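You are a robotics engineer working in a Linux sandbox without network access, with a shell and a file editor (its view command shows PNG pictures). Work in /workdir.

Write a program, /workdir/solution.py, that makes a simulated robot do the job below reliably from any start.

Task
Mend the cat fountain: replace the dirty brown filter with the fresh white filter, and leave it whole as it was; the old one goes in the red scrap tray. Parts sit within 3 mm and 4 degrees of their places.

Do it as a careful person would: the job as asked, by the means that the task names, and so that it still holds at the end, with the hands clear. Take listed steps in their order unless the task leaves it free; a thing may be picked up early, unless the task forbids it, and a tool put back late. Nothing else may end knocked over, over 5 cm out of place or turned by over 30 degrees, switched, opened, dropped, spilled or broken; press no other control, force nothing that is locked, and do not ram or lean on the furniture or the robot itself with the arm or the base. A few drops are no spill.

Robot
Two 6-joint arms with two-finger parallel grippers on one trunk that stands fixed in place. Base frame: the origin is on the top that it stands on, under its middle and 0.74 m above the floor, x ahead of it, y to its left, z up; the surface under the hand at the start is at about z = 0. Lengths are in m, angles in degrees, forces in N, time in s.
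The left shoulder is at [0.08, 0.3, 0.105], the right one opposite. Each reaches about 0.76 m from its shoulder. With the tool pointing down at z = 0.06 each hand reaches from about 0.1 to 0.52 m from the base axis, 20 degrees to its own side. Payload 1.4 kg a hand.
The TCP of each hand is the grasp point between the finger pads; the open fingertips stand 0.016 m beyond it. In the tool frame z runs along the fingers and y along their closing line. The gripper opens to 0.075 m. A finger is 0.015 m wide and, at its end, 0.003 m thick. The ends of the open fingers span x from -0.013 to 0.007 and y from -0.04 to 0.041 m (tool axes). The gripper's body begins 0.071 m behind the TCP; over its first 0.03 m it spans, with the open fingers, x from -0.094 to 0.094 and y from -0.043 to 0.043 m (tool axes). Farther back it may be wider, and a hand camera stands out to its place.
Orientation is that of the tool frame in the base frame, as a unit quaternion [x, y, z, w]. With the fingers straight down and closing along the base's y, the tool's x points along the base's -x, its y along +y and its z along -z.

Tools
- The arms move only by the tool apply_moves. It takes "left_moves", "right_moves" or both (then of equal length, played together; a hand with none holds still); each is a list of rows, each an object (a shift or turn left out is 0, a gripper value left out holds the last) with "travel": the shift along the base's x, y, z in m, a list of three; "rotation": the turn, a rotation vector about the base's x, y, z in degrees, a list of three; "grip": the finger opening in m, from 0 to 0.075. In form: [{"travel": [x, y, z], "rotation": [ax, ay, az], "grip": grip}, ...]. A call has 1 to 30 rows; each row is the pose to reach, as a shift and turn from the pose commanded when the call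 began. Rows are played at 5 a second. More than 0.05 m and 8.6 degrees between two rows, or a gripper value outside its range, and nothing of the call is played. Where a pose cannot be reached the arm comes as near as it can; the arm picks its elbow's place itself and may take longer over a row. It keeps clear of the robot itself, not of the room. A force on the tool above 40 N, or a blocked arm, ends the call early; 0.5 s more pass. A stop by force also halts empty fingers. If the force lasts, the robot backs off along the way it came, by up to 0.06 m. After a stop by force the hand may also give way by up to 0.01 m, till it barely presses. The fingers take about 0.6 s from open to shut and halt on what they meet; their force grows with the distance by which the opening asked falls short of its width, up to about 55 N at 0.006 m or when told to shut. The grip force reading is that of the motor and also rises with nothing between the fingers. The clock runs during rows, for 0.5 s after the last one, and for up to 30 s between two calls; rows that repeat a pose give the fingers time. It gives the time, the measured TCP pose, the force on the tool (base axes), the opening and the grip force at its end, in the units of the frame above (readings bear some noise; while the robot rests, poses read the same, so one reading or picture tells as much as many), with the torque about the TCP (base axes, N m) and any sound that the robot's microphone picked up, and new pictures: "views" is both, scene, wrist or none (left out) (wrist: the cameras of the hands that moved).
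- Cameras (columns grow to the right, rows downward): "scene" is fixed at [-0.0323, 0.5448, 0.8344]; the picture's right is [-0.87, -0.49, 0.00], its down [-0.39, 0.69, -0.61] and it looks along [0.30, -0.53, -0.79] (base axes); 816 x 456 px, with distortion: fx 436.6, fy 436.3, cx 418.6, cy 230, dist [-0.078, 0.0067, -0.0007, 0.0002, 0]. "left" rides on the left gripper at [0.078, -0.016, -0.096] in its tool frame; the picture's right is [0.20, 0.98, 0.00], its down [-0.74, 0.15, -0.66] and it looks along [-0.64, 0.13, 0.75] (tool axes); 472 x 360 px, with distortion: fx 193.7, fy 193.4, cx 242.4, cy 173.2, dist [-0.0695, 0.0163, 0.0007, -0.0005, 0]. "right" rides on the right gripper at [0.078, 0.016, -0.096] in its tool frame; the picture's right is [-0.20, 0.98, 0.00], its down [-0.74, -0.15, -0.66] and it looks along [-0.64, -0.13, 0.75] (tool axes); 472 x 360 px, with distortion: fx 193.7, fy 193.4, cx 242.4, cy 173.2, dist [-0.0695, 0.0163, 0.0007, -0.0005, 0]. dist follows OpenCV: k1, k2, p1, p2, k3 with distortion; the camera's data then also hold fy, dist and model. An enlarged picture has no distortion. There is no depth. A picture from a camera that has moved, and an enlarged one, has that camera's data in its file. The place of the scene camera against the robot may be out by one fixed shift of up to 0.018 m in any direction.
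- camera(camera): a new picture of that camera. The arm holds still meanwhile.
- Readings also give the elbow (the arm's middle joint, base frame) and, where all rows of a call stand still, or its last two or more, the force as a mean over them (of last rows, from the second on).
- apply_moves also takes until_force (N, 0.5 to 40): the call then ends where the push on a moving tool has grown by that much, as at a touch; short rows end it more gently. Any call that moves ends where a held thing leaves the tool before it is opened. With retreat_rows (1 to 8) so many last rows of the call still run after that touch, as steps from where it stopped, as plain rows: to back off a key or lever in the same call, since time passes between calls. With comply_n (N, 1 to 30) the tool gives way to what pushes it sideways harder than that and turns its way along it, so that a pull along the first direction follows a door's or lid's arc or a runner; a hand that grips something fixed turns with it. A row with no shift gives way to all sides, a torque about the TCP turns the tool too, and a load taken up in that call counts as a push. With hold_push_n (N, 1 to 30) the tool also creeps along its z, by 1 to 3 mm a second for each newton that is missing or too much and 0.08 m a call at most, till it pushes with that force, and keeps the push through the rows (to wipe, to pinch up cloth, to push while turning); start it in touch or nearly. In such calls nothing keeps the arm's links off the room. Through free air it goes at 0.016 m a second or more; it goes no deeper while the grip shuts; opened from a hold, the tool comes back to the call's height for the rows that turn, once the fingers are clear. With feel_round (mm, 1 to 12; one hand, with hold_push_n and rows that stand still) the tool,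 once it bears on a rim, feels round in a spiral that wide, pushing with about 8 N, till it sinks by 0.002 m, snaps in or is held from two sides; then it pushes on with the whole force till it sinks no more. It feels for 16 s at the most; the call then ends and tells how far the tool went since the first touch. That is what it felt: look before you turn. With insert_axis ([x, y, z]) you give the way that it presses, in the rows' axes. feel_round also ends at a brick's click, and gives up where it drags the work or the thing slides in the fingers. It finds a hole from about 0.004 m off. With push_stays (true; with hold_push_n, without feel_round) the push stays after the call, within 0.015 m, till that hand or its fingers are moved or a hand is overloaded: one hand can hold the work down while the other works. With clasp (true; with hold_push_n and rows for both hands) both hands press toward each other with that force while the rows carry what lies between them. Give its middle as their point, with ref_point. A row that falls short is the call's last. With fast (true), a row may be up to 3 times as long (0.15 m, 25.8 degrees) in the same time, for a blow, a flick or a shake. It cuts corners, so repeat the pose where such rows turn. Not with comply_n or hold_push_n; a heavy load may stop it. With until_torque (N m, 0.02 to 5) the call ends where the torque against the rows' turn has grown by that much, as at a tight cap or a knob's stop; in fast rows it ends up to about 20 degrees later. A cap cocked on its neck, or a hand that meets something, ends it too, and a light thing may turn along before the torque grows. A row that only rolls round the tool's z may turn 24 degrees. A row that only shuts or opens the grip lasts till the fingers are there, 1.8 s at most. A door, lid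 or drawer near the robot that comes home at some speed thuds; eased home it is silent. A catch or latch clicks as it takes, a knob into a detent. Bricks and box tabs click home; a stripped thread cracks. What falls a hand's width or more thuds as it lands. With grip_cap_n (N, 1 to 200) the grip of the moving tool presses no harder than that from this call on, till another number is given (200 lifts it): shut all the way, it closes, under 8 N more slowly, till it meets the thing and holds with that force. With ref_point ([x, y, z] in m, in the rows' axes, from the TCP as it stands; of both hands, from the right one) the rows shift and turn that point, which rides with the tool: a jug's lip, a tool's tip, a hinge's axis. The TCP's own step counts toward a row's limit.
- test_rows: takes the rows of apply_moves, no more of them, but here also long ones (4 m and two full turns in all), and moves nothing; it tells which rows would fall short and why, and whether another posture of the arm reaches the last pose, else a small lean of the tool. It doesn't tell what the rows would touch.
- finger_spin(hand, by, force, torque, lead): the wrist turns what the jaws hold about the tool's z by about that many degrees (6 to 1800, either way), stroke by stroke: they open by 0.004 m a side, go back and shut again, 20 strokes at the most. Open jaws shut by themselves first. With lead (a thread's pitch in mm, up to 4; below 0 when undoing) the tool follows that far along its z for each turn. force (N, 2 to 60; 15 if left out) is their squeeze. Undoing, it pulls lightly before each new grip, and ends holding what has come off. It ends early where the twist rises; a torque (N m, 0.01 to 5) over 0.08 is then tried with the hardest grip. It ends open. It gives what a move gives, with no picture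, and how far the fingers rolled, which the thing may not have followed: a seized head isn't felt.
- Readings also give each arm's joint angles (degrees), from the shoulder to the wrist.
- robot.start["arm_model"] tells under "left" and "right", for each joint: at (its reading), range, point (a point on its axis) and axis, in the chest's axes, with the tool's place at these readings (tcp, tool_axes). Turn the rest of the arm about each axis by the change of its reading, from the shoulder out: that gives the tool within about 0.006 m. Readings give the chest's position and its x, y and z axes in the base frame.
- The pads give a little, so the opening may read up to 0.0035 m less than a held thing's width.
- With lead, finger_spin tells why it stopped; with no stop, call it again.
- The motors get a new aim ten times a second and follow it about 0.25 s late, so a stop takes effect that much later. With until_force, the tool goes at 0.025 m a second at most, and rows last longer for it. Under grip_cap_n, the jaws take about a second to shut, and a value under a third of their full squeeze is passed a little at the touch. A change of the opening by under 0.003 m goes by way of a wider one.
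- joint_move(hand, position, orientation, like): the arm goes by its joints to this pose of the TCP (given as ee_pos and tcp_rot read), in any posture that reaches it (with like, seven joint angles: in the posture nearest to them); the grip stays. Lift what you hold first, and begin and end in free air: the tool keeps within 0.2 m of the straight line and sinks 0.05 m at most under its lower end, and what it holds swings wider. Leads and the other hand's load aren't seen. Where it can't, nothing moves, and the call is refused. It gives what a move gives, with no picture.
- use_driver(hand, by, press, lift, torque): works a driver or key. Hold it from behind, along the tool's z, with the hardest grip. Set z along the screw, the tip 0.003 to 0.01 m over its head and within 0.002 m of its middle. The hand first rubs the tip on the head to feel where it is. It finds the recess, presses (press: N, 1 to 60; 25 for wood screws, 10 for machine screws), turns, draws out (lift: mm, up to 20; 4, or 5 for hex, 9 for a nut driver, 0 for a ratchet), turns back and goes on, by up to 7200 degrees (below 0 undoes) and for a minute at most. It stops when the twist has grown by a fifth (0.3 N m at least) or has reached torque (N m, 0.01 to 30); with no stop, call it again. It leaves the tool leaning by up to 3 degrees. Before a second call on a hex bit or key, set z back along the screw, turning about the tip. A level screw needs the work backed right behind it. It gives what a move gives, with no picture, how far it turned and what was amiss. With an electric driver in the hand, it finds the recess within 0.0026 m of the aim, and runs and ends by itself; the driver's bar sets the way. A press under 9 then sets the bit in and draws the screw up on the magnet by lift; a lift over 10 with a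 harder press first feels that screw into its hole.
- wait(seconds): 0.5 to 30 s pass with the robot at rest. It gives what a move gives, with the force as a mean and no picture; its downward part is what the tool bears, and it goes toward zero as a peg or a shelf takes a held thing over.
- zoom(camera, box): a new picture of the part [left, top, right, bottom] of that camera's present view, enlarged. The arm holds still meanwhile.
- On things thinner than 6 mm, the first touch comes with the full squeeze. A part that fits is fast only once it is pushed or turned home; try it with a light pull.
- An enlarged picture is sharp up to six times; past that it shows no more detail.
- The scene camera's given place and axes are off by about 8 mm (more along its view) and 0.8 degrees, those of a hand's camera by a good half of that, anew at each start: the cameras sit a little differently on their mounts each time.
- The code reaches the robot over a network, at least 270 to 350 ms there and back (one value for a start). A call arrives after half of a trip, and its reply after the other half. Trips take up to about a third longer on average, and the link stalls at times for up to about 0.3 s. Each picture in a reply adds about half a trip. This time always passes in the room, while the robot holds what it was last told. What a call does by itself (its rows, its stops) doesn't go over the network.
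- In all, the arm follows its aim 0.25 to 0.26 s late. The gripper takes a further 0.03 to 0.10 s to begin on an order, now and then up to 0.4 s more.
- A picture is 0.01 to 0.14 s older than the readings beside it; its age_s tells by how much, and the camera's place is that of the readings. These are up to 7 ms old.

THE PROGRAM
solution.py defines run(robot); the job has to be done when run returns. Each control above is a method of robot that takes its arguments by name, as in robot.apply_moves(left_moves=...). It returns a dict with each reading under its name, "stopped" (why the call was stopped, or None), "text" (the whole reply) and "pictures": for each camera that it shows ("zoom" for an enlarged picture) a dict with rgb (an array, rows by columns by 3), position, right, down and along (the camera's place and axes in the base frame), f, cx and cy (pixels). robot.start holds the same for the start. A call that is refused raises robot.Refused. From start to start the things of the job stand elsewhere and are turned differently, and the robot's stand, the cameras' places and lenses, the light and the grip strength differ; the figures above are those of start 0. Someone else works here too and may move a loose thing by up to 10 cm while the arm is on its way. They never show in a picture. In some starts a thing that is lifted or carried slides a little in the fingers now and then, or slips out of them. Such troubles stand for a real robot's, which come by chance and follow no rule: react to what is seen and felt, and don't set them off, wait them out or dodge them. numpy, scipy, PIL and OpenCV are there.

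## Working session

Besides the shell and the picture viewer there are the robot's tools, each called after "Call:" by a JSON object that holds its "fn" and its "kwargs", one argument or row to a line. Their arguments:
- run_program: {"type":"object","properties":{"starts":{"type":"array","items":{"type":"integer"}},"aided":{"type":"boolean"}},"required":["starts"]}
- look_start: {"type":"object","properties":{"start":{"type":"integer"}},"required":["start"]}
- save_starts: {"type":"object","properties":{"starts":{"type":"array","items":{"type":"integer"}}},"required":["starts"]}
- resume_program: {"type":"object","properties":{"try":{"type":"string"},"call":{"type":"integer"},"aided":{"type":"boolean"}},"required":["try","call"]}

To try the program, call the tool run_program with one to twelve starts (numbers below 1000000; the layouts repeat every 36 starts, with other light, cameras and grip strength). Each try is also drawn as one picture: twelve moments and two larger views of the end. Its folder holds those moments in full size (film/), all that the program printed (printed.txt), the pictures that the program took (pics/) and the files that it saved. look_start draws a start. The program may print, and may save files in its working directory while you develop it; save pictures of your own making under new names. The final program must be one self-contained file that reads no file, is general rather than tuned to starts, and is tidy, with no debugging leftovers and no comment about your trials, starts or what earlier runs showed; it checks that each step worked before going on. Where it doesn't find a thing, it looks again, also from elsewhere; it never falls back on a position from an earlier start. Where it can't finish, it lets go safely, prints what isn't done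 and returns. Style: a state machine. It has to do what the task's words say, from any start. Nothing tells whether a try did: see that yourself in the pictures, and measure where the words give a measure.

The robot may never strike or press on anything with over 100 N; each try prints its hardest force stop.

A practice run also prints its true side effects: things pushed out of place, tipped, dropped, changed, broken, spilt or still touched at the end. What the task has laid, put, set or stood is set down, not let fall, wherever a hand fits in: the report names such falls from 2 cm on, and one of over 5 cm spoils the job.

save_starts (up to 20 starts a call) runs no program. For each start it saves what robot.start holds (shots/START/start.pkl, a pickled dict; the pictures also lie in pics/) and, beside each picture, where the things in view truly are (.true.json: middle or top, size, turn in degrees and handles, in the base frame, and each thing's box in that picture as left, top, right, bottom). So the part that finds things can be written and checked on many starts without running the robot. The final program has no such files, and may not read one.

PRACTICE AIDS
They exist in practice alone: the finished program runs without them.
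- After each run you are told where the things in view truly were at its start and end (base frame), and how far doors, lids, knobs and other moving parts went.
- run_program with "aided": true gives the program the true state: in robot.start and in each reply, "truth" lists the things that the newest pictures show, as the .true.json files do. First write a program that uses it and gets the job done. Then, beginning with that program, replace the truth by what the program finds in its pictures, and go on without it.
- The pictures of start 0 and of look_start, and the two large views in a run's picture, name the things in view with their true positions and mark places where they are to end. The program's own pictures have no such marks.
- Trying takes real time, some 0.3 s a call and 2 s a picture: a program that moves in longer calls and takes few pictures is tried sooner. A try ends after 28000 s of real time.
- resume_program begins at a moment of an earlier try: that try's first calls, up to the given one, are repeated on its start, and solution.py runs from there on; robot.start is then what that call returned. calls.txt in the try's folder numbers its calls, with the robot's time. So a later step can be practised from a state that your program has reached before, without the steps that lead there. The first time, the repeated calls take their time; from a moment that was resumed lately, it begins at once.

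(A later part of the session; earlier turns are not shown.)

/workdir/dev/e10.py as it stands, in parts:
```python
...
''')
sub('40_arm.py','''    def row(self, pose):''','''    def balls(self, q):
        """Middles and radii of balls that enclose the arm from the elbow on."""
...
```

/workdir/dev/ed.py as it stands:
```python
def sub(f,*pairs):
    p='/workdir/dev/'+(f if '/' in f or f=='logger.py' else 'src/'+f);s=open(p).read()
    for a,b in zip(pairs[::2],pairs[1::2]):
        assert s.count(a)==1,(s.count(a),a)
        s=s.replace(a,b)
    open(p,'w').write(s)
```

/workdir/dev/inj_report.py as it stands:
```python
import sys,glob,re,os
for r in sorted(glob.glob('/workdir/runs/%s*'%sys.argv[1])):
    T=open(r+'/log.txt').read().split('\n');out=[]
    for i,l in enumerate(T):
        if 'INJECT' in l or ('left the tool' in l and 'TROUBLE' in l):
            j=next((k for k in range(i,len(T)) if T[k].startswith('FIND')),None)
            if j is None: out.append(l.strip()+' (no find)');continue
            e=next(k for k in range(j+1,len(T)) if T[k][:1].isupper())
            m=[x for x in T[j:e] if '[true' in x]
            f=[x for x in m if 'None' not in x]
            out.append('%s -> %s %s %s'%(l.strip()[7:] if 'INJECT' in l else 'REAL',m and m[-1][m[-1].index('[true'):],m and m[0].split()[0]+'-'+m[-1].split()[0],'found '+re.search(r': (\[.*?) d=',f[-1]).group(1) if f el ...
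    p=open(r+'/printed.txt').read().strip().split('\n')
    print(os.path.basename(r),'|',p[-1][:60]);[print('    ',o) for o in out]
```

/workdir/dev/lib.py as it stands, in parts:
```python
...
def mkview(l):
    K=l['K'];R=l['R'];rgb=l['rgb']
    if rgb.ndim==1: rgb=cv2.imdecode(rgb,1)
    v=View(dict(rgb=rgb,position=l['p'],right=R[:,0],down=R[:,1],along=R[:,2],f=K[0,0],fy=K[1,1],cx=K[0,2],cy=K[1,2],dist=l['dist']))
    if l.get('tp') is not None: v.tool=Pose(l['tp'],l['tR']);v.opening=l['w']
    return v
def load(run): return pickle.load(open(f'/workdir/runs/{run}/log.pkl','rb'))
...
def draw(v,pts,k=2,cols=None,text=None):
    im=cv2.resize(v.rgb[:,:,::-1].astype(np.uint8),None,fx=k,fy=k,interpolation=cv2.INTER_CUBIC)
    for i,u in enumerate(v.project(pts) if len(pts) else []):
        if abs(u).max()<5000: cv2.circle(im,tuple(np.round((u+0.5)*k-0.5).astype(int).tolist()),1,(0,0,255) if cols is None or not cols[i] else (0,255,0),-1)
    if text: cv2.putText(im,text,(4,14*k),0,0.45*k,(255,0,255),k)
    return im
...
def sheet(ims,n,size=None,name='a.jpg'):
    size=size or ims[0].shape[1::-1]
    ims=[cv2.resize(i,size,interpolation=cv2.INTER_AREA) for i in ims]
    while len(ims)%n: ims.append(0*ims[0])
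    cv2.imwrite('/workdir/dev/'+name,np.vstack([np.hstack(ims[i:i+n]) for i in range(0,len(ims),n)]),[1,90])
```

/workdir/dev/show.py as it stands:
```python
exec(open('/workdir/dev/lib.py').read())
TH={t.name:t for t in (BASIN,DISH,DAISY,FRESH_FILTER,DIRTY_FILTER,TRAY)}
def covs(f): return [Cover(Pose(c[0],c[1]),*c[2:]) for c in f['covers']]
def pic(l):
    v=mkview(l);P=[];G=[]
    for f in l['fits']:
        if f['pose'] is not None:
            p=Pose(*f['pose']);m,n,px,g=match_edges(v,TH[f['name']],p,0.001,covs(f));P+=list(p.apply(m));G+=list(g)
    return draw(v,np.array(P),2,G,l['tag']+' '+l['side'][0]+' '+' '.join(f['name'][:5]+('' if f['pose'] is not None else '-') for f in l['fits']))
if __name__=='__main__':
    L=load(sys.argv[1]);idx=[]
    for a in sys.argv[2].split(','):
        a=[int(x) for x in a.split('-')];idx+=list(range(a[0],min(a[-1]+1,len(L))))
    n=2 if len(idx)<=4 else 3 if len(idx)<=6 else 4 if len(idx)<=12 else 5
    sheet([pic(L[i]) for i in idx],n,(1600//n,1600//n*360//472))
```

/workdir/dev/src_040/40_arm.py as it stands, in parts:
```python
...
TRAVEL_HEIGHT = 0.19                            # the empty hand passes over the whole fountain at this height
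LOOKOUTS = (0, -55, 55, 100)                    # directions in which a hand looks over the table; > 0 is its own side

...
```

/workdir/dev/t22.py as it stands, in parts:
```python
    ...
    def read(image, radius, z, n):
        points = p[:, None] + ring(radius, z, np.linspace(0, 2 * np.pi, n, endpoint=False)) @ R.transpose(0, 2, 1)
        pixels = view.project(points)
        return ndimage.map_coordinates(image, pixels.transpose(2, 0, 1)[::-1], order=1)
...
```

```bash
cd /workdir/dev; python3 inj_report.py 044; grep -A70 'INJECT' ../runs/044_start27/log.txt | cut -c1-200
```

```text
044_start19 | CARRY: the fresh filter slipped out of the fingers
     fresh filter d=0.058 -> [true [261, -109] z -6 tilt 65 yaw -92.0] #70-#81 found [257.8 -96.8  56.6] tilt 64.7 yaw 22.2
044_start20 | CARRY: the fresh filter slipped out of the fingers
     fresh filter d=0.091 -> [true [322, -242] z 0 tilt 0 yaw -17.0] #71-#73 found [ 324.2 -241.9    0.1] tilt 0.1 yaw 46.2
044_start21 | CARRY: the fresh filter slipped out of the fingers
     fresh filter d=0.128 -> [true [237, -168] z 0 tilt 0 yaw -174.0] #75-#79 found [ 247.1 -160.9    0.3] tilt 0.1 yaw 7.0
044_start22 | CARRY: the fresh filter slipped out of the fingers
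     fresh filter d=0.118 -> [true [226, -85] z 0 tilt 0 yaw -30.0] #74-#111 found [224.2 -79.3  -1.4] tilt 0.3 yaw 32.0
044_start23 | CARRY: the fresh filter slipped out of the fingers
     fresh filter d=0.108 -> [true [248, -138] z 0 tilt 0 yaw 1.0] #75-#98 found [ 242.5 -143.1   -2.9] tilt 1.1 yaw -2.6
044_start24 | GRASP: the hand met something over the dirty filter
     dirty filter d=0.078 -> [true [236, 81] z 44 tilt 46 yaw -75.0] #54-#67 found [237.9  66.3  99.8] tilt 46.0 yaw -20.8
044_start25 | CARRY: the dish slipped out of the fingers
     REAL -> [true [62, -594] z 0 tilt 0 yaw 118.0] #36-#36 found [  63.1 -599.     4.6] tilt 2.1 yaw -151.2
     dish d=0.040 -> [true [240, -184] z -25 tilt 34 yaw -142.0] #85-#87 found [ 245.3 -173.5   46.7] tilt 34.1 yaw 3.8
044_start26 | CARRY: the dish slipped out of the fingers
     dish d=0.089 -> [true [259, 212] z -5 tilt 27 yaw -53.0] #88-#90 found [250.6 214.4  51.6] tilt 26.9 yaw 6.7
044_start27 | Not done: fresh filter onto the pipe; dish onto the pipe; da
     fresh filter d=0.047 -> [true [303, -225] z 0 tilt 180 yaw 126.0] #69-#71 found [ 297.3 -229.9   17.9] tilt 3.9 yaw 34.7
044_start28 | CARRY: the fresh filter slipped out of the fingers
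     REAL -> [true [311, 400] z -7 tilt 169 yaw 16.0] #34-#36 found [311.3 409.1  31.7] tilt 170.2 yaw 26.0
     fresh filter d=0.054 -> [true [238, -47] z -15 tilt 72 yaw 1.0] #84-#95 found [240.4 -36.1  57.7] tilt 71.6 yaw 11.5
  INJECT fresh filter d=0.047
   #68 r fresh filter: None guess [266.6 -45.2 140.9]  [true [303, -225] z 0 tilt 180 yaw 126.0]
   #68 r fresh filter~: None guess [266.6 -45.2 140.9]  [true [303, -225] z 0 tilt 180 yaw 126.0]
   grip 0.0000 -> 0.0000
  TROUBLE Trouble('the fresh filter slipped out of the fingers')
FIND ('fresh filter', 'onto the pipe')  call 225 t=353
   grip 0.0505 -> 0.0504
   #69 r fresh filter: None guess [266.7 -45.    0. ]  [true [303, -225] z 0 tilt 180 yaw 126.0]
   #69 r fresh filter~: None guess [266.7 -45.    0. ]  [true [303, -225] z 0 tilt 180 yaw 126.0]
   #71 r fresh filter~: [ 297.3 -229.9   17.9] tilt 3.9 yaw 34.7 d=[-18.7  -1.9  17.9]  [true [303, -225] z 0 tilt 180 yaw 126.0]
PLAN ('fresh filter', 'onto the pipe')  call 230 t=358
   plan right ('lean 15', '[267.9 -46.1  56. ] tilt 0.0 yaw 92.8', 'r 0.25 0.33')
APPROACH ('fresh filter', 'onto the pipe')  call 232 t=358
   #72 r fresh filter: [ 301.7 -234.7   11.3] tilt 0.8 yaw 23.7 d=[ 4.4 -4.8 -6.6]  [true [303, -225] z 0 tilt 180 yaw 126.0]
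   plan right ('lean 15', '[267.9 -46.1  56. ] tilt 0.0 yaw 32.8', 'r 0.25 0.33')
GRASP ('fresh filter', 'onto the pipe')  call 236 t=367
   lower r=0.25: False off [ 1.  -0.7  1. ] lags [3.1, -0.3, -0.5, 1.2, 0.5, 1.0]
   #73 r fresh filter: [ 299.5 -231.7   11. ] tilt 0.7 yaw 10.7 d=[-2.2  3.  -0.4]  [true [303, -225] z 0 tilt 180 yaw 126.0]
   lower r=0.25: False off [ 1.  -0.8 -0.7] lags [0.9, 0.1, -0.7]
   #74 r fresh filter: [ 299.4 -232.2   11.5] tilt 0.6 yaw 2.7 d=[-0.1 -0.5  0.5]  [true [303, -225] z 0 tilt 180 yaw 126.0]
   grip 0.0000 -> 0.0000
  TROUBLE Trouble('the fingers missed the fresh filter')
FIND ('fresh filter', 'onto the pipe')  call 252 t=393
   grip 0.0505 -> 0.0508
   #75 r fresh filter: [ 302.5 -235.9   11.1] tilt 0.8 yaw 26.7 d=[ 3.2 -3.7 -0.4]  [true [303, -225] z 0 tilt 180 yaw 126.0]
PLAN ('fresh filter', 'onto the pipe')  call 255 t=398
   plan right ('lean 15', '[267.9 -46.1  56. ] tilt 0.0 yaw 92.8', 'r 0.25 0.33')
APPROACH ('fresh filter', 'onto the pipe')  call 257 t=398
   #76 r fresh filter: [ 301.2 -234.4   11.3] tilt 1.0 yaw 26.7 d=[-1.4  1.5  0.2]  [true [303, -225] z 0 tilt 180 yaw 126.0]
   plan right ('lean 15', '[267.9 -46.1  56. ] tilt 0.0 yaw 92.8', 'r 0.25 0.33')
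GRASP ('fresh filter', 'onto the pipe')  call 261 t=403
   lower r=0.25: False off [ 1.1 -0.1 -1.3] lags [-0.3, -0.3, -1.0, 0.5, -1.3]
   #77 r fresh filter: [ 300.  -233.6   10.8] tilt 0.9 yaw 23.7 d=[-1.2  0.8 -0.5]  [true [303, -225] z 0 tilt 180 yaw 126.0]
   lower r=0.25: False off [ 0.6  0.3 -0.8] lags [0.8, 0.1, -0.8]
   #78 r fresh filter: [ 299.3 -232.5   11.3] tilt 0.8 yaw 38.7 d=[-0.8  1.1  0.5]  [true [303, -225] z 0 tilt 180 yaw 126.0]
   #79 r fresh filter: [ 299.5 -231.9   11.3] tilt 0.9 yaw 44.7 d=[0.3 0.6 0.1]  [true [303, -225] z 0 tilt 180 yaw 126.0]
   #80 r fresh filter: [ 299.2 -231.    11.8] tilt 0.6 yaw 50.7 d=[-0.3  0.9  0.4]  [true [303, -225] z 0 tilt 180 yaw 126.0]
   grip 0.0000 -> 0.0000
  TROUBLE Trouble('the fingers missed the fresh filter')
FIND ('fresh filter', 'onto the pipe')  call 287 t=441
   grip 0.0505 -> 0.0507
   #81 r fresh filter: [ 302.4 -234.9   11.1] tilt 0.7 yaw 29.7 d=[ 3.2 -3.9 -0.7]  [true [303, -225] z 0 tilt 180 yaw 126.0]
PLAN ('fresh filter', 'onto the pipe')  call 290 t=446
   plan right ('lean 15', '[267.9 -46.1  56. ] tilt 0.0 yaw 92.8', 'r 0.25 0.33')
APPROACH ('fresh filter', 'onto the pipe')  call 292 t=446
   #82 r fresh filter: [ 301.5 -234.7   11.2] tilt 0.9 yaw 32.7 d=[-1.   0.2  0.1]  [true [303, -225] z 0 tilt 180 yaw 126.0]
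   plan right ('lean 15', '[267.9 -46.1  56. ] tilt 0.0 yaw 92.8', 'r 0.25 0.33')
GRASP ('fresh filter', 'onto the pipe')  call 296 t=451
   lower r=0.25: False off [ 0.7  0.5 -1. ] lags [-0.4, -0.7, -0.4, -1.3, -1.0]
   #83 r fresh filter: [ 299.6 -232.3   11.2] tilt 0.9 yaw 32.7 d=[-1.9  2.4 -0. ]  [true [303, -225] z 0 tilt 180 yaw 126.0]
   lower r=0.25: False off [-0.3  0.  -2. ] lags [-0.3, -0.1, -2.0]
   #84 r fresh filter: [ 299.7 -231.7   11.6] tilt 0.8 yaw 45.7 d=[0.1 0.6 0.4]  [true [303, -225] z 0 tilt 180 yaw 126.0]
   grip 0.0000 -> 0.0000
  TROUBLE Trouble('the fingers missed the fresh filter')
FIND ('fresh filter', 'onto the pipe')  call 310 t=473
   grip 0.0505 -> 0.0502
   #85 r fresh filter: [ 302.3 -235.3   11.1] tilt 0.7 yaw 27.7 d=[ 2.6 -3.6 -0.5]  [true [303, -225] z 0 tilt 180 yaw 126.0]
PLAN ('fresh filter', 'onto the pipe')  call 313 t=479
   plan right ('lean 15', '[267.9 -46.1  56. ] tilt 0.0 yaw 92.8', 'r 0.25 0.33')
APPROACH ('fresh filter', 'onto the pipe')  call 315 t=479
   #86 r fresh filter: [ 301.2 -234.8   11.2] tilt 0.9 yaw 21.7 d=[-1.   0.5  0.2]  [true [303, -225] z 0 tilt 180 yaw 126.0]
   plan right ('lean 15', '[267.9 -46.1  56. ] tilt 0.0 yaw 32.8', 'r 0.25 0.33')
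GRASP ('fresh filter', 'onto the pipe')  call 319 t=484
   lower r=0.25: False off [-0.3  0.  -0.4] lags [0.6, 1.0, -0.7, 0.1, -0.4]
   #87 r fresh filter: [ 299.2 -231.2   10.8] tilt 0.7 yaw 10.7 d=[-2.   3.6 -0.4]  [true [303, -225] z 0 tilt 180 yaw 126.0]
   lower r=0.25: False off [ 0.5 -1.1 -1.2] lags [-1.6, -1.3, -1.2]
   #88 r fresh filter: [ 299.3 -231.2   11.6] tilt 0.8 yaw 3.7 d=[0.1 0.  0.8]  [true [303, -225] z 0 tilt 180 yaw 126.0]
   grip 0.0000 -> 0.0000
  TROUBLE Trouble('the fingers missed the fresh filter')
GIVE_UP ('fresh filter', 'onto the pipe')  call 334 t=507
END call 335 t=511 pictures 89
```

```bash
cd /workdir/dev; for s in 22 23; do grep -A42 'INJECT' ../runs/044_start$s/log.txt | cut -c1-130 | awk '/^PLAN/{exit} {print}'; done; python3 show.py 044_start22 74-111 >/dev/null; python3 - <<'P'
exec(open('/workdir/dev/lib.py').read())
L=load('044_start22');A=[l for l in L[74:112] if not l['zoom']]
L=load('044_start23');A+=[l for l in L[75:99] if not l['zoom']]
sheet([draw(mkview(l),[],2,None,l['tag']+' '+l['side']) for l in A],4,(400,305))
P
```

```text
  INJECT fresh filter d=0.118
   !! apply_moves None | heard: thud | thud
   #73 r fresh filter: None guess [229.8  76.1 142.2]  [true [226, -85] z 0 tilt 0 yaw -30.0]
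   #73 r fresh filter~: None guess [229.8  76.1 142.2]  [true [226, -85] z 0 tilt 0 yaw -30.0]
   grip 0.0000 -> 0.0000
  TROUBLE Trouble('the fresh filter slipped out of the fingers')
FIND ('fresh filter', 'onto the pipe')  call 236 t=385
   grip 0.0505 -> 0.0501
   #74 l fresh filter: None guess [229.6  75.7   0. ]  [true [226, -85] z 0 tilt 0 yaw -30.0]
   #74 l fresh filter~: None guess [229.6  75.7   0. ]  [true [226, -85] z 0 tilt 0 yaw -30.0]
   #76 l fresh filter~: None guess [204. 112.  90.]  [true [226, -85] z 0 tilt 0 yaw -30.0]
   #77 l fresh filter~: None guess [200. 104.  56.]  [true [226, -85] z 0 tilt 0 yaw -30.0]
   #78 l fresh filter~: None guess [   0. -748.    0.]  [true [226, -85] z 0 tilt 0 yaw -30.0]
   #79 l fresh filter~: None guess [ 336. -756.    0.]  [true [226, -85] z 0 tilt 0 yaw -30.0]
   #80 l fresh filter~: None guess [215.  108.4 100.5]  [true [226, -85] z 0 tilt 0 yaw -30.0]
   #81 l fresh filter~: None guess [167.8  92.  116.9]  [true [226, -85] z 0 tilt 0 yaw -30.0]
   #82 l fresh filter~: None guess [200.5  96.6 100.5]  [true [226, -85] z 0 tilt 0 yaw -30.0]
   #83 r fresh filter: None guess [229.6  75.7   0. ]  [true [226, -85] z 0 tilt 0 yaw -30.0]
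   #83 r fresh filter~: None guess [229.6  75.7   0. ]  [true [226, -85] z 0 tilt 0 yaw -30.0]
   #85 r fresh filter~: None guess [-48. 740.   0.]  [true [226, -85] z 0 tilt 0 yaw -30.0]
   #86 r fresh filter~: None guess [-56. 664.   0.]  [true [226, -85] z 0 tilt 0 yaw -30.0]
   #87 r fresh filter~: None guess [552. 144.   0.]  [true [226, -85] z 0 tilt 0 yaw -30.0]
   #88 r fresh filter~: None guess [222.2  40.3 100.5]  [true [226, -85] z 0 tilt 0 yaw -30.0]
   #89 r fresh filter~: None guess [211.4  52.9 116.9]  [true [226, -85] z 0 tilt 0 yaw -30.0]
   #90 r fresh filter~: None guess [212.6  52.  100.5]  [true [226, -85] z 0 tilt 0 yaw -30.0]
   #91 l fresh filter: None guess [229.6  75.7   0. ]  [true [226, -85] z 0 tilt 0 yaw -30.0]
   #91 l fresh filter~: None guess [229.6  75.7   0. ]  [true [226, -85] z 0 tilt 0 yaw -30.0]
   #93 l fresh filter~: None guess [268.  80.  56.]  [true [226, -85] z 0 tilt 0 yaw -30.0]
   #94 l fresh filter~: None guess [240. 108.  90.]  [true [226, -85] z 0 tilt 0 yaw -30.0]
   #95 l fresh filter~: None guess [316.  16.   0.]  [true [226, -85] z 0 tilt 0 yaw -30.0]
   #96 l fresh filter~: None guess [544. 148.   0.]  [true [226, -85] z 0 tilt 0 yaw -30.0]
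   #97 r fresh filter: None guess [229.6  75.7   0. ]  [true [226, -85] z 0 tilt 0 yaw -30.0]
   #97 r fresh filter~: None guess [229.6  75.7   0. ]  [true [226, -85] z 0 tilt 0 yaw -30.0]
   #99 r fresh filter~: None guess [544. 108.   0.]  [true [226, -85] z 0 tilt 0 yaw -30.0]
   #100 l fresh filter: None guess [229.6  75.7   0. ]  [true [226, -85] z 0 tilt 0 yaw -30.0]
   #100 l fresh filter~: None guess [229.6  75.7   0. ]  [true [226, -85] z 0 tilt 0 yaw -30.0]
   #102 l fresh filter~: None guess [196. 116.  90.]  [true [226, -85] z 0 tilt 0 yaw -30.0]
   #103 l fresh filter~: None guess [196. 104.  56.]  [true [226, -85] z 0 tilt 0 yaw -30.0]
   #104 l fresh filter~: None guess [ -28. -736.    0.]  [true [226, -85] z 0 tilt 0 yaw -30.0]
   #105 l fresh filter~: None guess [ 184. -740.    0.]  [true [226, -85] z 0 tilt 0 yaw -30.0]
   #106 l fresh filter~: None guess [216.5 101.3 100.5]  [true [226, -85] z 0 tilt 0 yaw -30.0]
   #107 l fresh filter~: None guess [216.7 109.1 116.9]  [true [226, -85] z 0 tilt 0 yaw -30.0]
   #108 l fresh filter~: None guess [207.1  93.7 119. ]  [true [226, -85] z 0 tilt 0 yaw -30.0]
  INJECT fresh filter d=0.108
   !! apply_moves None | heard: thud | thud
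   #74 r fresh filter: None guess [214.2  30.7 138.4]  [true [248, -138] z 0 tilt 0 yaw 1.0]
   #74 r fresh filter~: None guess [214.2  30.7 138.4]  [true [248, -138] z 0 tilt 0 yaw 1.0]
   grip 0.0000 -> 0.0000
  TROUBLE Trouble('the fresh filter slipped out of the fingers')
FIND ('fresh filter', 'onto the pipe')  call 239 t=392
   grip 0.0505 -> 0.0508
   #75 l fresh filter: None guess [214.2  30.8   0. ]  [true [248, -138] z 0 tilt 0 yaw 1.0]
   #75 l fresh filter~: None guess [214.2  30.8   0. ]  [true [248, -138] z 0 tilt 0 yaw 1.0]
   #77 l fresh filter~: None guess [192.  68.  90.]  [true [248, -138] z 0 tilt 0 yaw 1.0]
   #78 l fresh filter~: None guess [ -44. -748.    0.]  [true [248, -138] z 0 tilt 0 yaw 1.0]
   #79 l fresh filter~: None guess [184.  60.  56.]  [true [248, -138] z 0 tilt 0 yaw 1.0]
   #80 l fresh filter~: None guess [ 156. -768.    0.]  [true [248, -138] z 0 tilt 0 yaw 1.0]
   #81 l fresh filter~: None guess [204.1  58.2 100.5]  [true [248, -138] z 0 tilt 0 yaw 1.0]
   #82 l fresh filter~: None guess [199.9  56.4 116.9]  [true [248, -138] z 0 tilt 0 yaw 1.0]
   #83 l fresh filter~: None guess [177.5  92.1 116.9]  [true [248, -138] z 0 tilt 0 yaw 1.0]
   #84 r fresh filter: None guess [214.2  30.8   0. ]  [true [248, -138] z 0 tilt 0 yaw 1.0]
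   #84 r fresh filter~: None guess [214.2  30.8   0. ]  [true [248, -138] z 0 tilt 0 yaw 1.0]
   #86 r fresh filter~: None guess [-44. 748.   0.]  [true [248, -138] z 0 tilt 0 yaw 1.0]
   #87 r fresh filter~: None guess [512.  68.   0.]  [true [248, -138] z 0 tilt 0 yaw 1.0]
   #88 r fresh filter~: None guess [205.6  -4.6 100.5]  [true [248, -138] z 0 tilt 0 yaw 1.0]
   #89 r fresh filter~: None guess [190.4   2.6 100.5]  [true [248, -138] z 0 tilt 0 yaw 1.0]
   #90 r fresh filter~: None guess [201.2   4.1 116.9]  [true [248, -138] z 0 tilt 0 yaw 1.0]
   #91 l fresh filter: None guess [214.2  30.8   0. ]  [true [248, -138] z 0 tilt 0 yaw 1.0]
   #91 l fresh filter~: None guess [214.2  30.8   0. ]  [true [248, -138] z 0 tilt 0 yaw 1.0]
   #93 l fresh filter~: None guess [292. -16.   0.]  [true [248, -138] z 0 tilt 0 yaw 1.0]
   #94 l fresh filter~: None guess [248.  36.  56.]  [true [248, -138] z 0 tilt 0 yaw 1.0]
   #95 r fresh filter: None guess [214.2  30.8   0. ]  [true [248, -138] z 0 tilt 0 yaw 1.0]
   #95 r fresh filter~: None guess [214.2  30.8   0. ]  [true [248, -138] z 0 tilt 0 yaw 1.0]
   #97 r fresh filter~: None guess [504.  68.   0.]  [true [248, -138] z 0 tilt 0 yaw 1.0]
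   #98 r fresh filter~: [ 242.5 -143.1   -2.9] tilt 1.1 yaw -2.6 d=[-1.5  0.9 -2.9]  [true [248, -138] z 0 tilt 0 yaw 1.0]
```

View /workdir/dev/a.jpg

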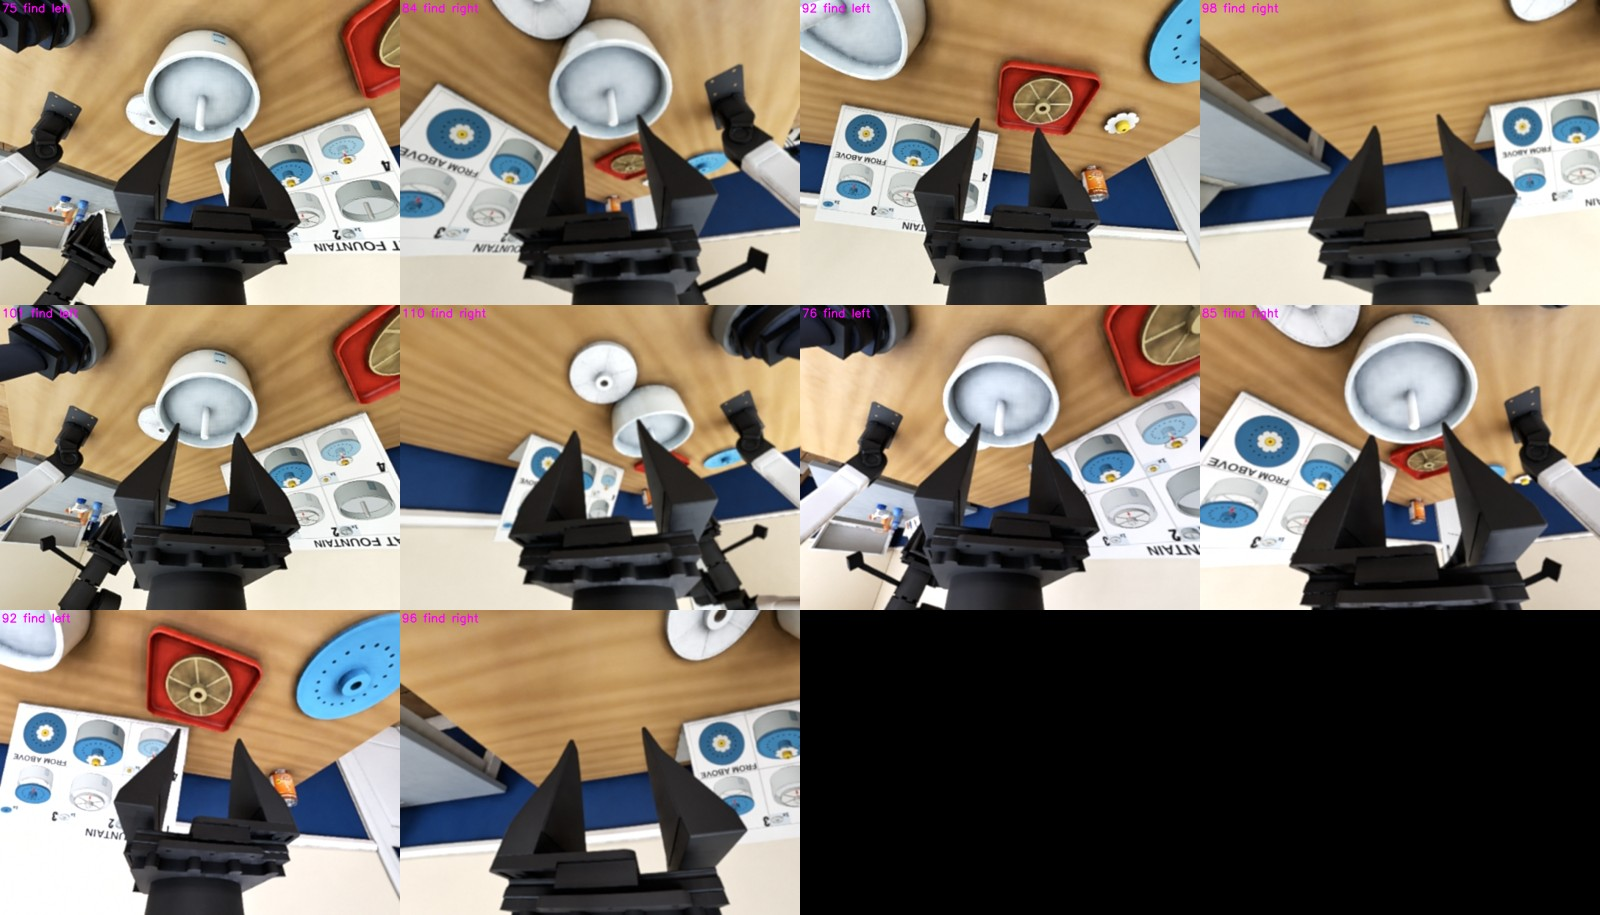

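```bash
cd /workdir/dev; python3 - <<'P'
from ed import sub
sub('40_arm.py', '''LOOKOUTS = (0, -55, 55, 100)                    # directions''', '''LOOKOUTS = (0, -55, 55, 100, 28, -28, 78)       # directions''')
P
grep -n LOOKOUTS src/*.py; ./mk.sh final; python3 lint.py; cp ../solution.py sol_final_045.py; rm -rf src_045; cp -r src src_045; md5sum ../solution.py; awk 'length>120' ../solution.py | wc -l
```

```text
src/40_arm.py:15:LOOKOUTS = (0, -55, 55, 100, 28, -28, 78)       # directions in which a hand looks over the table; > 0 is its own side
src/70_job.py:151:        stances = [(arm, arm.lookout(direction)) for direction in LOOKOUTS for arm in arms]
1662 solution.py
unused global run
undefined set()
1b336d4385d0bd625d65e4b1b861f739  ../solution.py
0
```

Call:
{"fn": "run_program", "kwargs": {
  "starts": [2056,2057,2058,2059,2060,2061,2062,2063,2064,2065,2066,2067],
  "aided": false
}}

```text
start 2056: the program ran to its end; ended at 643 s after 405 calls; force stops 0; side effects: none; picture: runs/045_start2056/film.png
truly, at the start (base frame, m): fountain basin middle [0.229, -0.016, 0.063], turned -136.0 degrees; fresh white filter middle [0.261, -0.299, 0.013], turned 50.0 degrees; blue fountain dish middle [0.229, -0.016, 0.095], turned -136.0 degrees; daisy spout middle [0.229, -0.016, 0.13], turned -136.0 degrees; scrap tray top [0.261, 0.296, 0.004], turned -115.0 degrees; red scrap tray middle [0.261, 0.296, 0.013], turned -115.0 degrees; leaflet middle [0.523, -0.132, 0.133], turned -86.0 degrees; can of pet food middle [0.65, 0.58, 0.055], turned -82.0 degrees
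truly, at the end (base frame, m): fountain basin middle [0.229, -0.016, 0.063], turned -136.0 degrees; blue fountain dish middle [0.228, -0.018, 0.095], turned -136.0 degrees; daisy spout middle [0.229, -0.016, 0.13], turned -136.0 degrees; dirty brown filter middle [0.26, 0.296, 0.017], turned -65.0 degrees; scrap tray top [0.261, 0.296, 0.004], turned -115.0 degrees; red scrap tray middle [0.261, 0.296, 0.013], turned -115.0 degrees; leaflet middle [0.523, -0.132, 0.133], turned -86.0 degrees
The fountain is whole, with the fresh filter in it; the dirty one lies in the tray.

start 2057: the program ran to its end; ended at 587 s after 363 calls; force stops 0; side effects: none; picture: runs/045_start2057/film.png
truly, at the start (base frame, m): fountain basin middle [0.255, -0.065, 0.063], turned -85.0 degrees; fresh white filter middle [0.285, -0.424, 0.013], turned 66.0 degrees; blue fountain dish middle [0.255, -0.065, 0.095], turned -85.0 degrees; daisy spout middle [0.255, -0.065, 0.13], turned -85.0 degrees; scrap tray top [0.296, 0.152, 0.004], turned -95.0 degrees; leaflet middle [0.526, -0.139, 0.133], turned -88.0 degrees; red scrap tray middle [0.296, 0.152, 0.013], turned -95.0 degrees; can of pet food middle [0.65, 0.48, 0.055], turned -82.0 degrees
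truly, at the end (base frame, m): fountain basin middle [0.255, -0.065, 0.063], turned -85.0 degrees; blue fountain dish middle [0.254, -0.066, 0.095], turned -85.0 degrees; daisy spout middle [0.255, -0.065, 0.13], turned -85.0 degrees; dirty brown filter middle [0.294, 0.152, 0.017], turned -57.0 degrees; scrap tray top [0.296, 0.152, 0.004], turned -95.0 degrees; red scrap tray middle [0.296, 0.152, 0.013], turned -95.0 degrees; leaflet middle [0.526, -0.139, 0.133], turned -88.0 degrees
The fountain is whole, with the fresh filter in it; the dirty one lies in the tray.

start 2058: the program ran to its end; ended at 620 s after 375 calls; force stops 0; side effects: none; picture: runs/045_start2058/film.png
truly, at the start (base frame, m): fountain basin middle [0.238, -0.059, 0.063], turned -70.0 degrees; fresh white filter middle [0.28, -0.316, 0.013], turned 145.0 degrees; blue fountain dish middle [0.238, -0.059, 0.095], turned -70.0 degrees; daisy spout middle [0.238, -0.059, 0.13], turned -70.0 degrees; scrap tray top [0.272, 0.274, 0.004], turned -115.0 degrees; red scrap tray middle [0.272, 0.274, 0.013], turned -115.0 degrees; leaflet middle [0.552, 0.117, 0.133], turned -80.0 degrees; can of pet food middle [0.65, 0.58, 0.055], turned -82.0 degrees
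truly, at the end (base frame, m): fountain basin middle [0.238, -0.059, 0.063], turned -70.0 degrees; blue fountain dish middle [0.238, -0.059, 0.095], turned -70.0 degrees; daisy spout middle [0.238, -0.059, 0.13], turned -70.0 degrees; dirty brown filter middle [0.27, 0.276, 0.017], turned -13.0 degrees; scrap tray top [0.272, 0.274, 0.004], turned -115.0 degrees; red scrap tray middle [0.272, 0.274, 0.013], turned -115.0 degrees; leaflet middle [0.552, 0.117, 0.133], turned -80.0 degrees
The fountain is whole, with the fresh filter in it; the dirty one lies in the tray.

start 2059: the program ran to its end; ended at 678 s after 406 calls; force stops 0; side effects: none; picture: runs/045_start2059/film.png
truly, at the start (base frame, m): fountain basin middle [0.231, -0.033, 0.063], turned -84.0 degrees; fresh white filter middle [0.304, -0.261, 0.013], turned 76.0 degrees; blue fountain dish middle [0.231, -0.033, 0.095], turned -84.0 degrees; daisy spout middle [0.231, -0.033, 0.13], turned -84.0 degrees; scrap tray top [0.294, 0.297, 0.004], turned -120.0 degrees; red scrap tray middle [0.294, 0.297, 0.013], turned -120.0 degrees; leaflet middle [0.598, -0.006, 0.133], turned -83.0 degrees; can of pet food middle [0.65, 0.58, 0.055], turned -82.0 degrees
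truly, at the end (base frame, m): fountain basin middle [0.231, -0.033, 0.063], turned -84.0 degrees; blue fountain dish middle [0.232, -0.034, 0.095], turned -84.0 degrees; daisy spout middle [0.231, -0.033, 0.13], turned -84.0 degrees; dirty brown filter middle [0.293, 0.297, 0.017], turned -20.0 degrees; scrap tray top [0.295, 0.297, 0.004], turned -120.0 degrees; red scrap tray middle [0.295, 0.297, 0.013], turned -120.0 degrees
The fountain is whole, with the fresh filter in it; the dirty one lies in the tray.

start 2060: the program ran to its end; ended at 680 s after 398 calls; force stops 0; side effects: none; picture: runs/045_start2060/film.png
truly, at the start (base frame, m): fountain basin middle [0.219, -0.166, 0.063], turned -100.0 degrees; fresh white filter middle [0.245, -0.423, 0.013], turned 38.0 degrees; blue fountain dish middle [0.219, -0.166, 0.095], turned -100.0 degrees; daisy spout middle [0.219, -0.166, 0.13], turned -100.0 degrees; scrap tray top [0.18, 0.071, 0.004], turned -105.0 degrees; leaflet middle [0.582, -0.255, 0.133], turned -96.0 degrees; can of pet food middle [0.65, 0.38, 0.055], turned -82.0 degrees; red scrap tray middle [0.18, 0.071, 0.013], turned -105.0 degrees
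truly, at the end (base frame, m): fountain basin middle [0.219, -0.165, 0.063], turned -100.0 degrees; blue fountain dish middle [0.218, -0.165, 0.095], turned -99.0 degrees; daisy spout middle [0.219, -0.165, 0.13], turned -100.0 degrees; dirty brown filter middle [0.178, 0.071, 0.017], turned -69.0 degrees; scrap tray top [0.18, 0.071, 0.004], turned -105.0 degrees; red scrap tray middle [0.18, 0.071, 0.013], turned -105.0 degrees; leaflet middle [0.582, -0.255, 0.133], turned -96.0 degrees
The fountain is whole, with the fresh filter in it; the dirty one lies in the tray.

start 2061: the program ran to its end; ended at 625 s after 406 calls; force stops 0; side effects: none; picture: runs/045_start2061/film.png
truly, at the start (base frame, m): fountain basin middle [0.28, -0.06, 0.063], turned -46.0 degrees; fresh white filter middle [0.264, -0.339, 0.013], turned 99.0 degrees; blue fountain dish middle [0.28, -0.06, 0.095], turned -46.0 degrees; daisy spout middle [0.28, -0.06, 0.13], turned -46.0 degrees; scrap tray top [0.265, 0.231, 0.004], turned -86.0 degrees; red scrap tray middle [0.265, 0.231, 0.013], turned -86.0 degrees; leaflet middle [0.587, -0.052, 0.133], turned -92.0 degrees; can of pet food middle [0.65, 0.53, 0.055], turned -82.0 degrees
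truly, at the end (base frame, m): fountain basin middle [0.28, -0.06, 0.063], turned -46.0 degrees; blue fountain dish middle [0.28, -0.059, 0.095], turned -46.0 degrees; daisy spout middle [0.28, -0.06, 0.13], turned -46.0 degrees; dirty brown filter middle [0.265, 0.231, 0.017], turned 6.0 degrees; scrap tray top [0.265, 0.231, 0.004], turned -86.0 degrees; red scrap tray middle [0.265, 0.231, 0.013], turned -86.0 degrees; leaflet middle [0.587, -0.052, 0.133], turned -92.0 degrees
The fountain is whole, with the fresh filter in it; the dirty one lies in the tray.

start 2062: the program ran to its end; ended at 627 s after 405 calls; force stops 0; side effects: none; picture: runs/045_start2062/film.png
truly, at the start (base frame, m): fountain basin middle [0.296, 0.016, 0.063], turned -64.0 degrees; fresh white filter middle [0.27, -0.285, 0.013], turned -35.0 degrees; blue fountain dish middle [0.296, 0.016, 0.095], turned -64.0 degrees; daisy spout middle [0.296, 0.016, 0.13], turned -64.0 degrees; scrap tray top [0.257, 0.345, 0.004], turned -103.0 degrees; red scrap tray middle [0.257, 0.345, 0.013], turned -103.0 degrees; leaflet middle [0.579, -0.059, 0.133], turned -88.0 degrees; can of pet food middle [0.65, 0.63, 0.055], turned -82.0 degrees
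truly, at the end (base frame, m): fountain basin middle [0.296, 0.017, 0.063], turned -64.0 degrees; blue fountain dish middle [0.298, 0.016, 0.095], turned -64.0 degrees; daisy spout middle [0.296, 0.017, 0.13], turned -64.0 degrees; dirty brown filter middle [0.257, 0.345, 0.017], turned 7.0 degrees; scrap tray top [0.257, 0.345, 0.004], turned -103.0 degrees; red scrap tray middle [0.257, 0.345, 0.013], turned -103.0 degrees; leaflet middle [0.579, -0.059, 0.133], turned -88.0 degrees
GRASP: the fresh filter has moved
The fountain is whole, with the fresh filter in it; the dirty one lies in the tray.

start 2063: the program ran to its end; ended at 639 s after 386 calls; force stops 0; side effects: none; picture: runs/045_start2063/film.png
truly, at the start (base frame, m): fountain basin middle [0.267, -0.004, 0.063], turned -71.0 degrees; fresh white filter middle [0.37, -0.262, 0.013], turned 113.0 degrees; blue fountain dish middle [0.267, -0.004, 0.095], turned -71.0 degrees; daisy spout middle [0.267, -0.004, 0.13], turned -71.0 degrees; scrap tray top [0.34, 0.283, 0.004], turned -90.0 degrees; red scrap tray middle [0.34, 0.283, 0.013], turned -90.0 degrees; leaflet middle [0.607, -0.102, 0.133], turned -84.0 degrees; can of pet food middle [0.65, 0.58, 0.055], turned -82.0 degrees
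truly, at the end (base frame, m): fountain basin middle [0.267, -0.004, 0.063], turned -71.0 degrees; blue fountain dish middle [0.267, -0.004, 0.095], turned -71.0 degrees; daisy spout middle [0.267, -0.004, 0.13], turned -71.0 degrees; dirty brown filter middle [0.34, 0.285, 0.017], turned -18.0 degrees; scrap tray top [0.34, 0.283, 0.004], turned -90.0 degrees; red scrap tray middle [0.34, 0.283, 0.013], turned -90.0 degrees; leaflet middle [0.607, -0.102, 0.133], turned -84.0 degrees
The fountain is whole, with the fresh filter in it; the dirty one lies in the tray.

start 2064: the program ran to its end; ended at 642 s after 388 calls; force stops 0; side effects: none; picture: runs/045_start2064/film.png
truly, at the start (base frame, m): fountain basin middle [0.2, 0.092, 0.063], turned -119.0 degrees; fresh white filter middle [0.168, -0.152, 0.013], turned 149.0 degrees; blue fountain dish middle [0.2, 0.092, 0.095], turned -119.0 degrees; daisy spout middle [0.2, 0.092, 0.13], turned -119.0 degrees; scrap tray top [0.251, 0.393, 0.004], turned -112.0 degrees; red scrap tray middle [0.251, 0.393, 0.013], turned -112.0 degrees; leaflet middle [0.535, 0.126, 0.133], turned -93.0 degrees
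truly, at the end (base frame, m): fountain basin middle [0.2, 0.092, 0.063], turned -119.0 degrees; blue fountain dish middle [0.2, 0.093, 0.095], turned -118.0 degrees; daisy spout middle [0.2, 0.092, 0.13], turned -119.0 degrees; dirty brown filter middle [0.252, 0.394, 0.017], turned -20.0 degrees; scrap tray top [0.251, 0.393, 0.004], turned -112.0 degrees; red scrap tray middle [0.251, 0.393, 0.013], turned -112.0 degrees; leaflet middle [0.535, 0.126, 0.133], turned -93.0 degrees
The fountain is whole, with the fresh filter in it; the dirty one lies in the tray.

start 2065: the program ran to its end; ended at 656 s after 405 calls; force stops 0; side effects: none; picture: runs/045_start2065/film.png
truly, at the start (base frame, m): fountain basin middle [0.341, 0.009, 0.063], turned -59.0 degrees; fresh white filter middle [0.252, -0.223, 0.013], turned -69.0 degrees; blue fountain dish middle [0.341, 0.009, 0.095], turned -59.0 degrees; daisy spout middle [0.341, 0.009, 0.13], turned -59.0 degrees; scrap tray top [0.275, 0.26, 0.004], turned -102.0 degrees; red scrap tray middle [0.275, 0.26, 0.013], turned -102.0 degrees; leaflet middle [0.615, 0.083, 0.133], turned -87.0 degrees; can of pet food middle [0.65, 0.58, 0.055], turned -82.0 degrees
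truly, at the end (base frame, m): fountain basin middle [0.341, 0.009, 0.063], turned -59.0 degrees; blue fountain dish middle [0.342, 0.008, 0.095], turned -60.0 degrees; daisy spout middle [0.341, 0.009, 0.13], turned -59.0 degrees; dirty brown filter middle [0.276, 0.261, 0.017], turned -23.0 degrees; scrap tray top [0.275, 0.26, 0.004], turned -102.0 degrees; red scrap tray middle [0.275, 0.26, 0.013], turned -102.0 degrees
GRASP: the dish has moved
The fountain is whole, with the fresh filter in it; the dirty one lies in the tray.

start 2066: the program ran to its end; ended at 654 s after 403 calls; force stops 0; side effects: none; picture: runs/045_start2066/film.png
truly, at the start (base frame, m): fountain basin middle [0.236, 0.003, 0.063], turned -88.0 degrees; fresh white filter middle [0.295, -0.227, 0.013], turned -171.0 degrees; blue fountain dish middle [0.236, 0.003, 0.095], turned -88.0 degrees; daisy spout middle [0.236, 0.003, 0.13], turned -88.0 degrees; scrap tray top [0.4, 0.265, 0.004], turned -115.0 degrees; red scrap tray middle [0.4, 0.265, 0.013], turned -115.0 degrees; leaflet middle [0.523, -0.131, 0.133], turned -83.0 degrees; can of pet food middle [0.65, 0.58, 0.055], turned -82.0 degrees
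truly, at the end (base frame, m): fountain basin middle [0.236, 0.003, 0.063], turned -88.0 degrees; blue fountain dish middle [0.236, 0.002, 0.095], turned -88.0 degrees; daisy spout middle [0.236, 0.003, 0.13], turned -88.0 degrees; dirty brown filter middle [0.4, 0.266, 0.017], turned -33.0 degrees; scrap tray top [0.4, 0.265, 0.004], turned -115.0 degrees; red scrap tray middle [0.4, 0.265, 0.013], turned -115.0 degrees; leaflet middle [0.523, -0.131, 0.133], turned -83.0 degrees
GRASP: the fresh filter has moved
The fountain is whole, with the fresh filter in it; the dirty one lies in the tray.

start 2067: the program ran to its end; ended at 621 s after 405 calls; force stops 0; side effects: none; picture: runs/045_start2067/film.png
truly, at the start (base frame, m): fountain basin middle [0.269, -0.038, 0.063], turned -103.0 degrees; fresh white filter middle [0.274, -0.277, 0.013], turned -130.0 degrees; blue fountain dish middle [0.269, -0.038, 0.095], turned -103.0 degrees; daisy spout middle [0.269, -0.038, 0.13], turned -103.0 degrees; scrap tray top [0.295, 0.225, 0.004], turned -85.0 degrees; red scrap tray middle [0.295, 0.225, 0.013], turned -85.0 degrees; leaflet middle [0.568, -0.066, 0.133], turned -88.0 degrees; can of pet food middle [0.6, 0.53, 0.055], turned -82.0 degrees
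truly, at the end (base frame, m): fountain basin middle [0.269, -0.038, 0.063], turned -103.0 degrees; blue fountain dish middle [0.269, -0.038, 0.095], turned -103.0 degrees; daisy spout middle [0.269, -0.038, 0.13], turned -104.0 degrees; dirty brown filter middle [0.295, 0.225, 0.017], turned -60.0 degrees; scrap tray top [0.296, 0.226, 0.004], turned -85.0 degrees; red scrap tray middle [0.296, 0.226, 0.013], turned -85.0 degrees; leaflet middle [0.568, -0.066, 0.133], turned -88.0 degrees
The fountain is whole, with the fresh filter in it; the dirty one lies in the tray.
```

```bash
cd /workdir; ls runs/045_start2056/pics | sed -n '1,6p;$p'; ls runs/045_start2056/pics | wc -l; ls runs/045_start2056/film; python3 - <<'P'
import cv2,glob,numpy as np
ims=[]
for r in sorted(glob.glob('/workdir/runs/045_start*')):
    f=cv2.imread(r+'/film.png');a=f[620:980,0:640].copy()
    cv2.putText(a,r[-4:],(8,350),0,0.9,(255,255,255),2);ims.append(cv2.resize(a,(533,300),interpolation=cv2.INTER_AREA))
cv2.imwrite('/workdir/dev/ends045.jpg',np.vstack([np.hstack(ims[i:i+3]) for i in range(0,12,3)]),[1,90])
P
```

```text
000_left.json
000_left.png
000_right.json
000_right.png
000_scene.json
000_scene.png
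451_zoom.png
244
00_0s.png
01_26s.png
02_52s.png
03_91s.png
04_122s.png
05_152s.png
06_195s.png
07_242s.png
08_302s.png
09_425s.png
10_529s.png
11_643s.png
```

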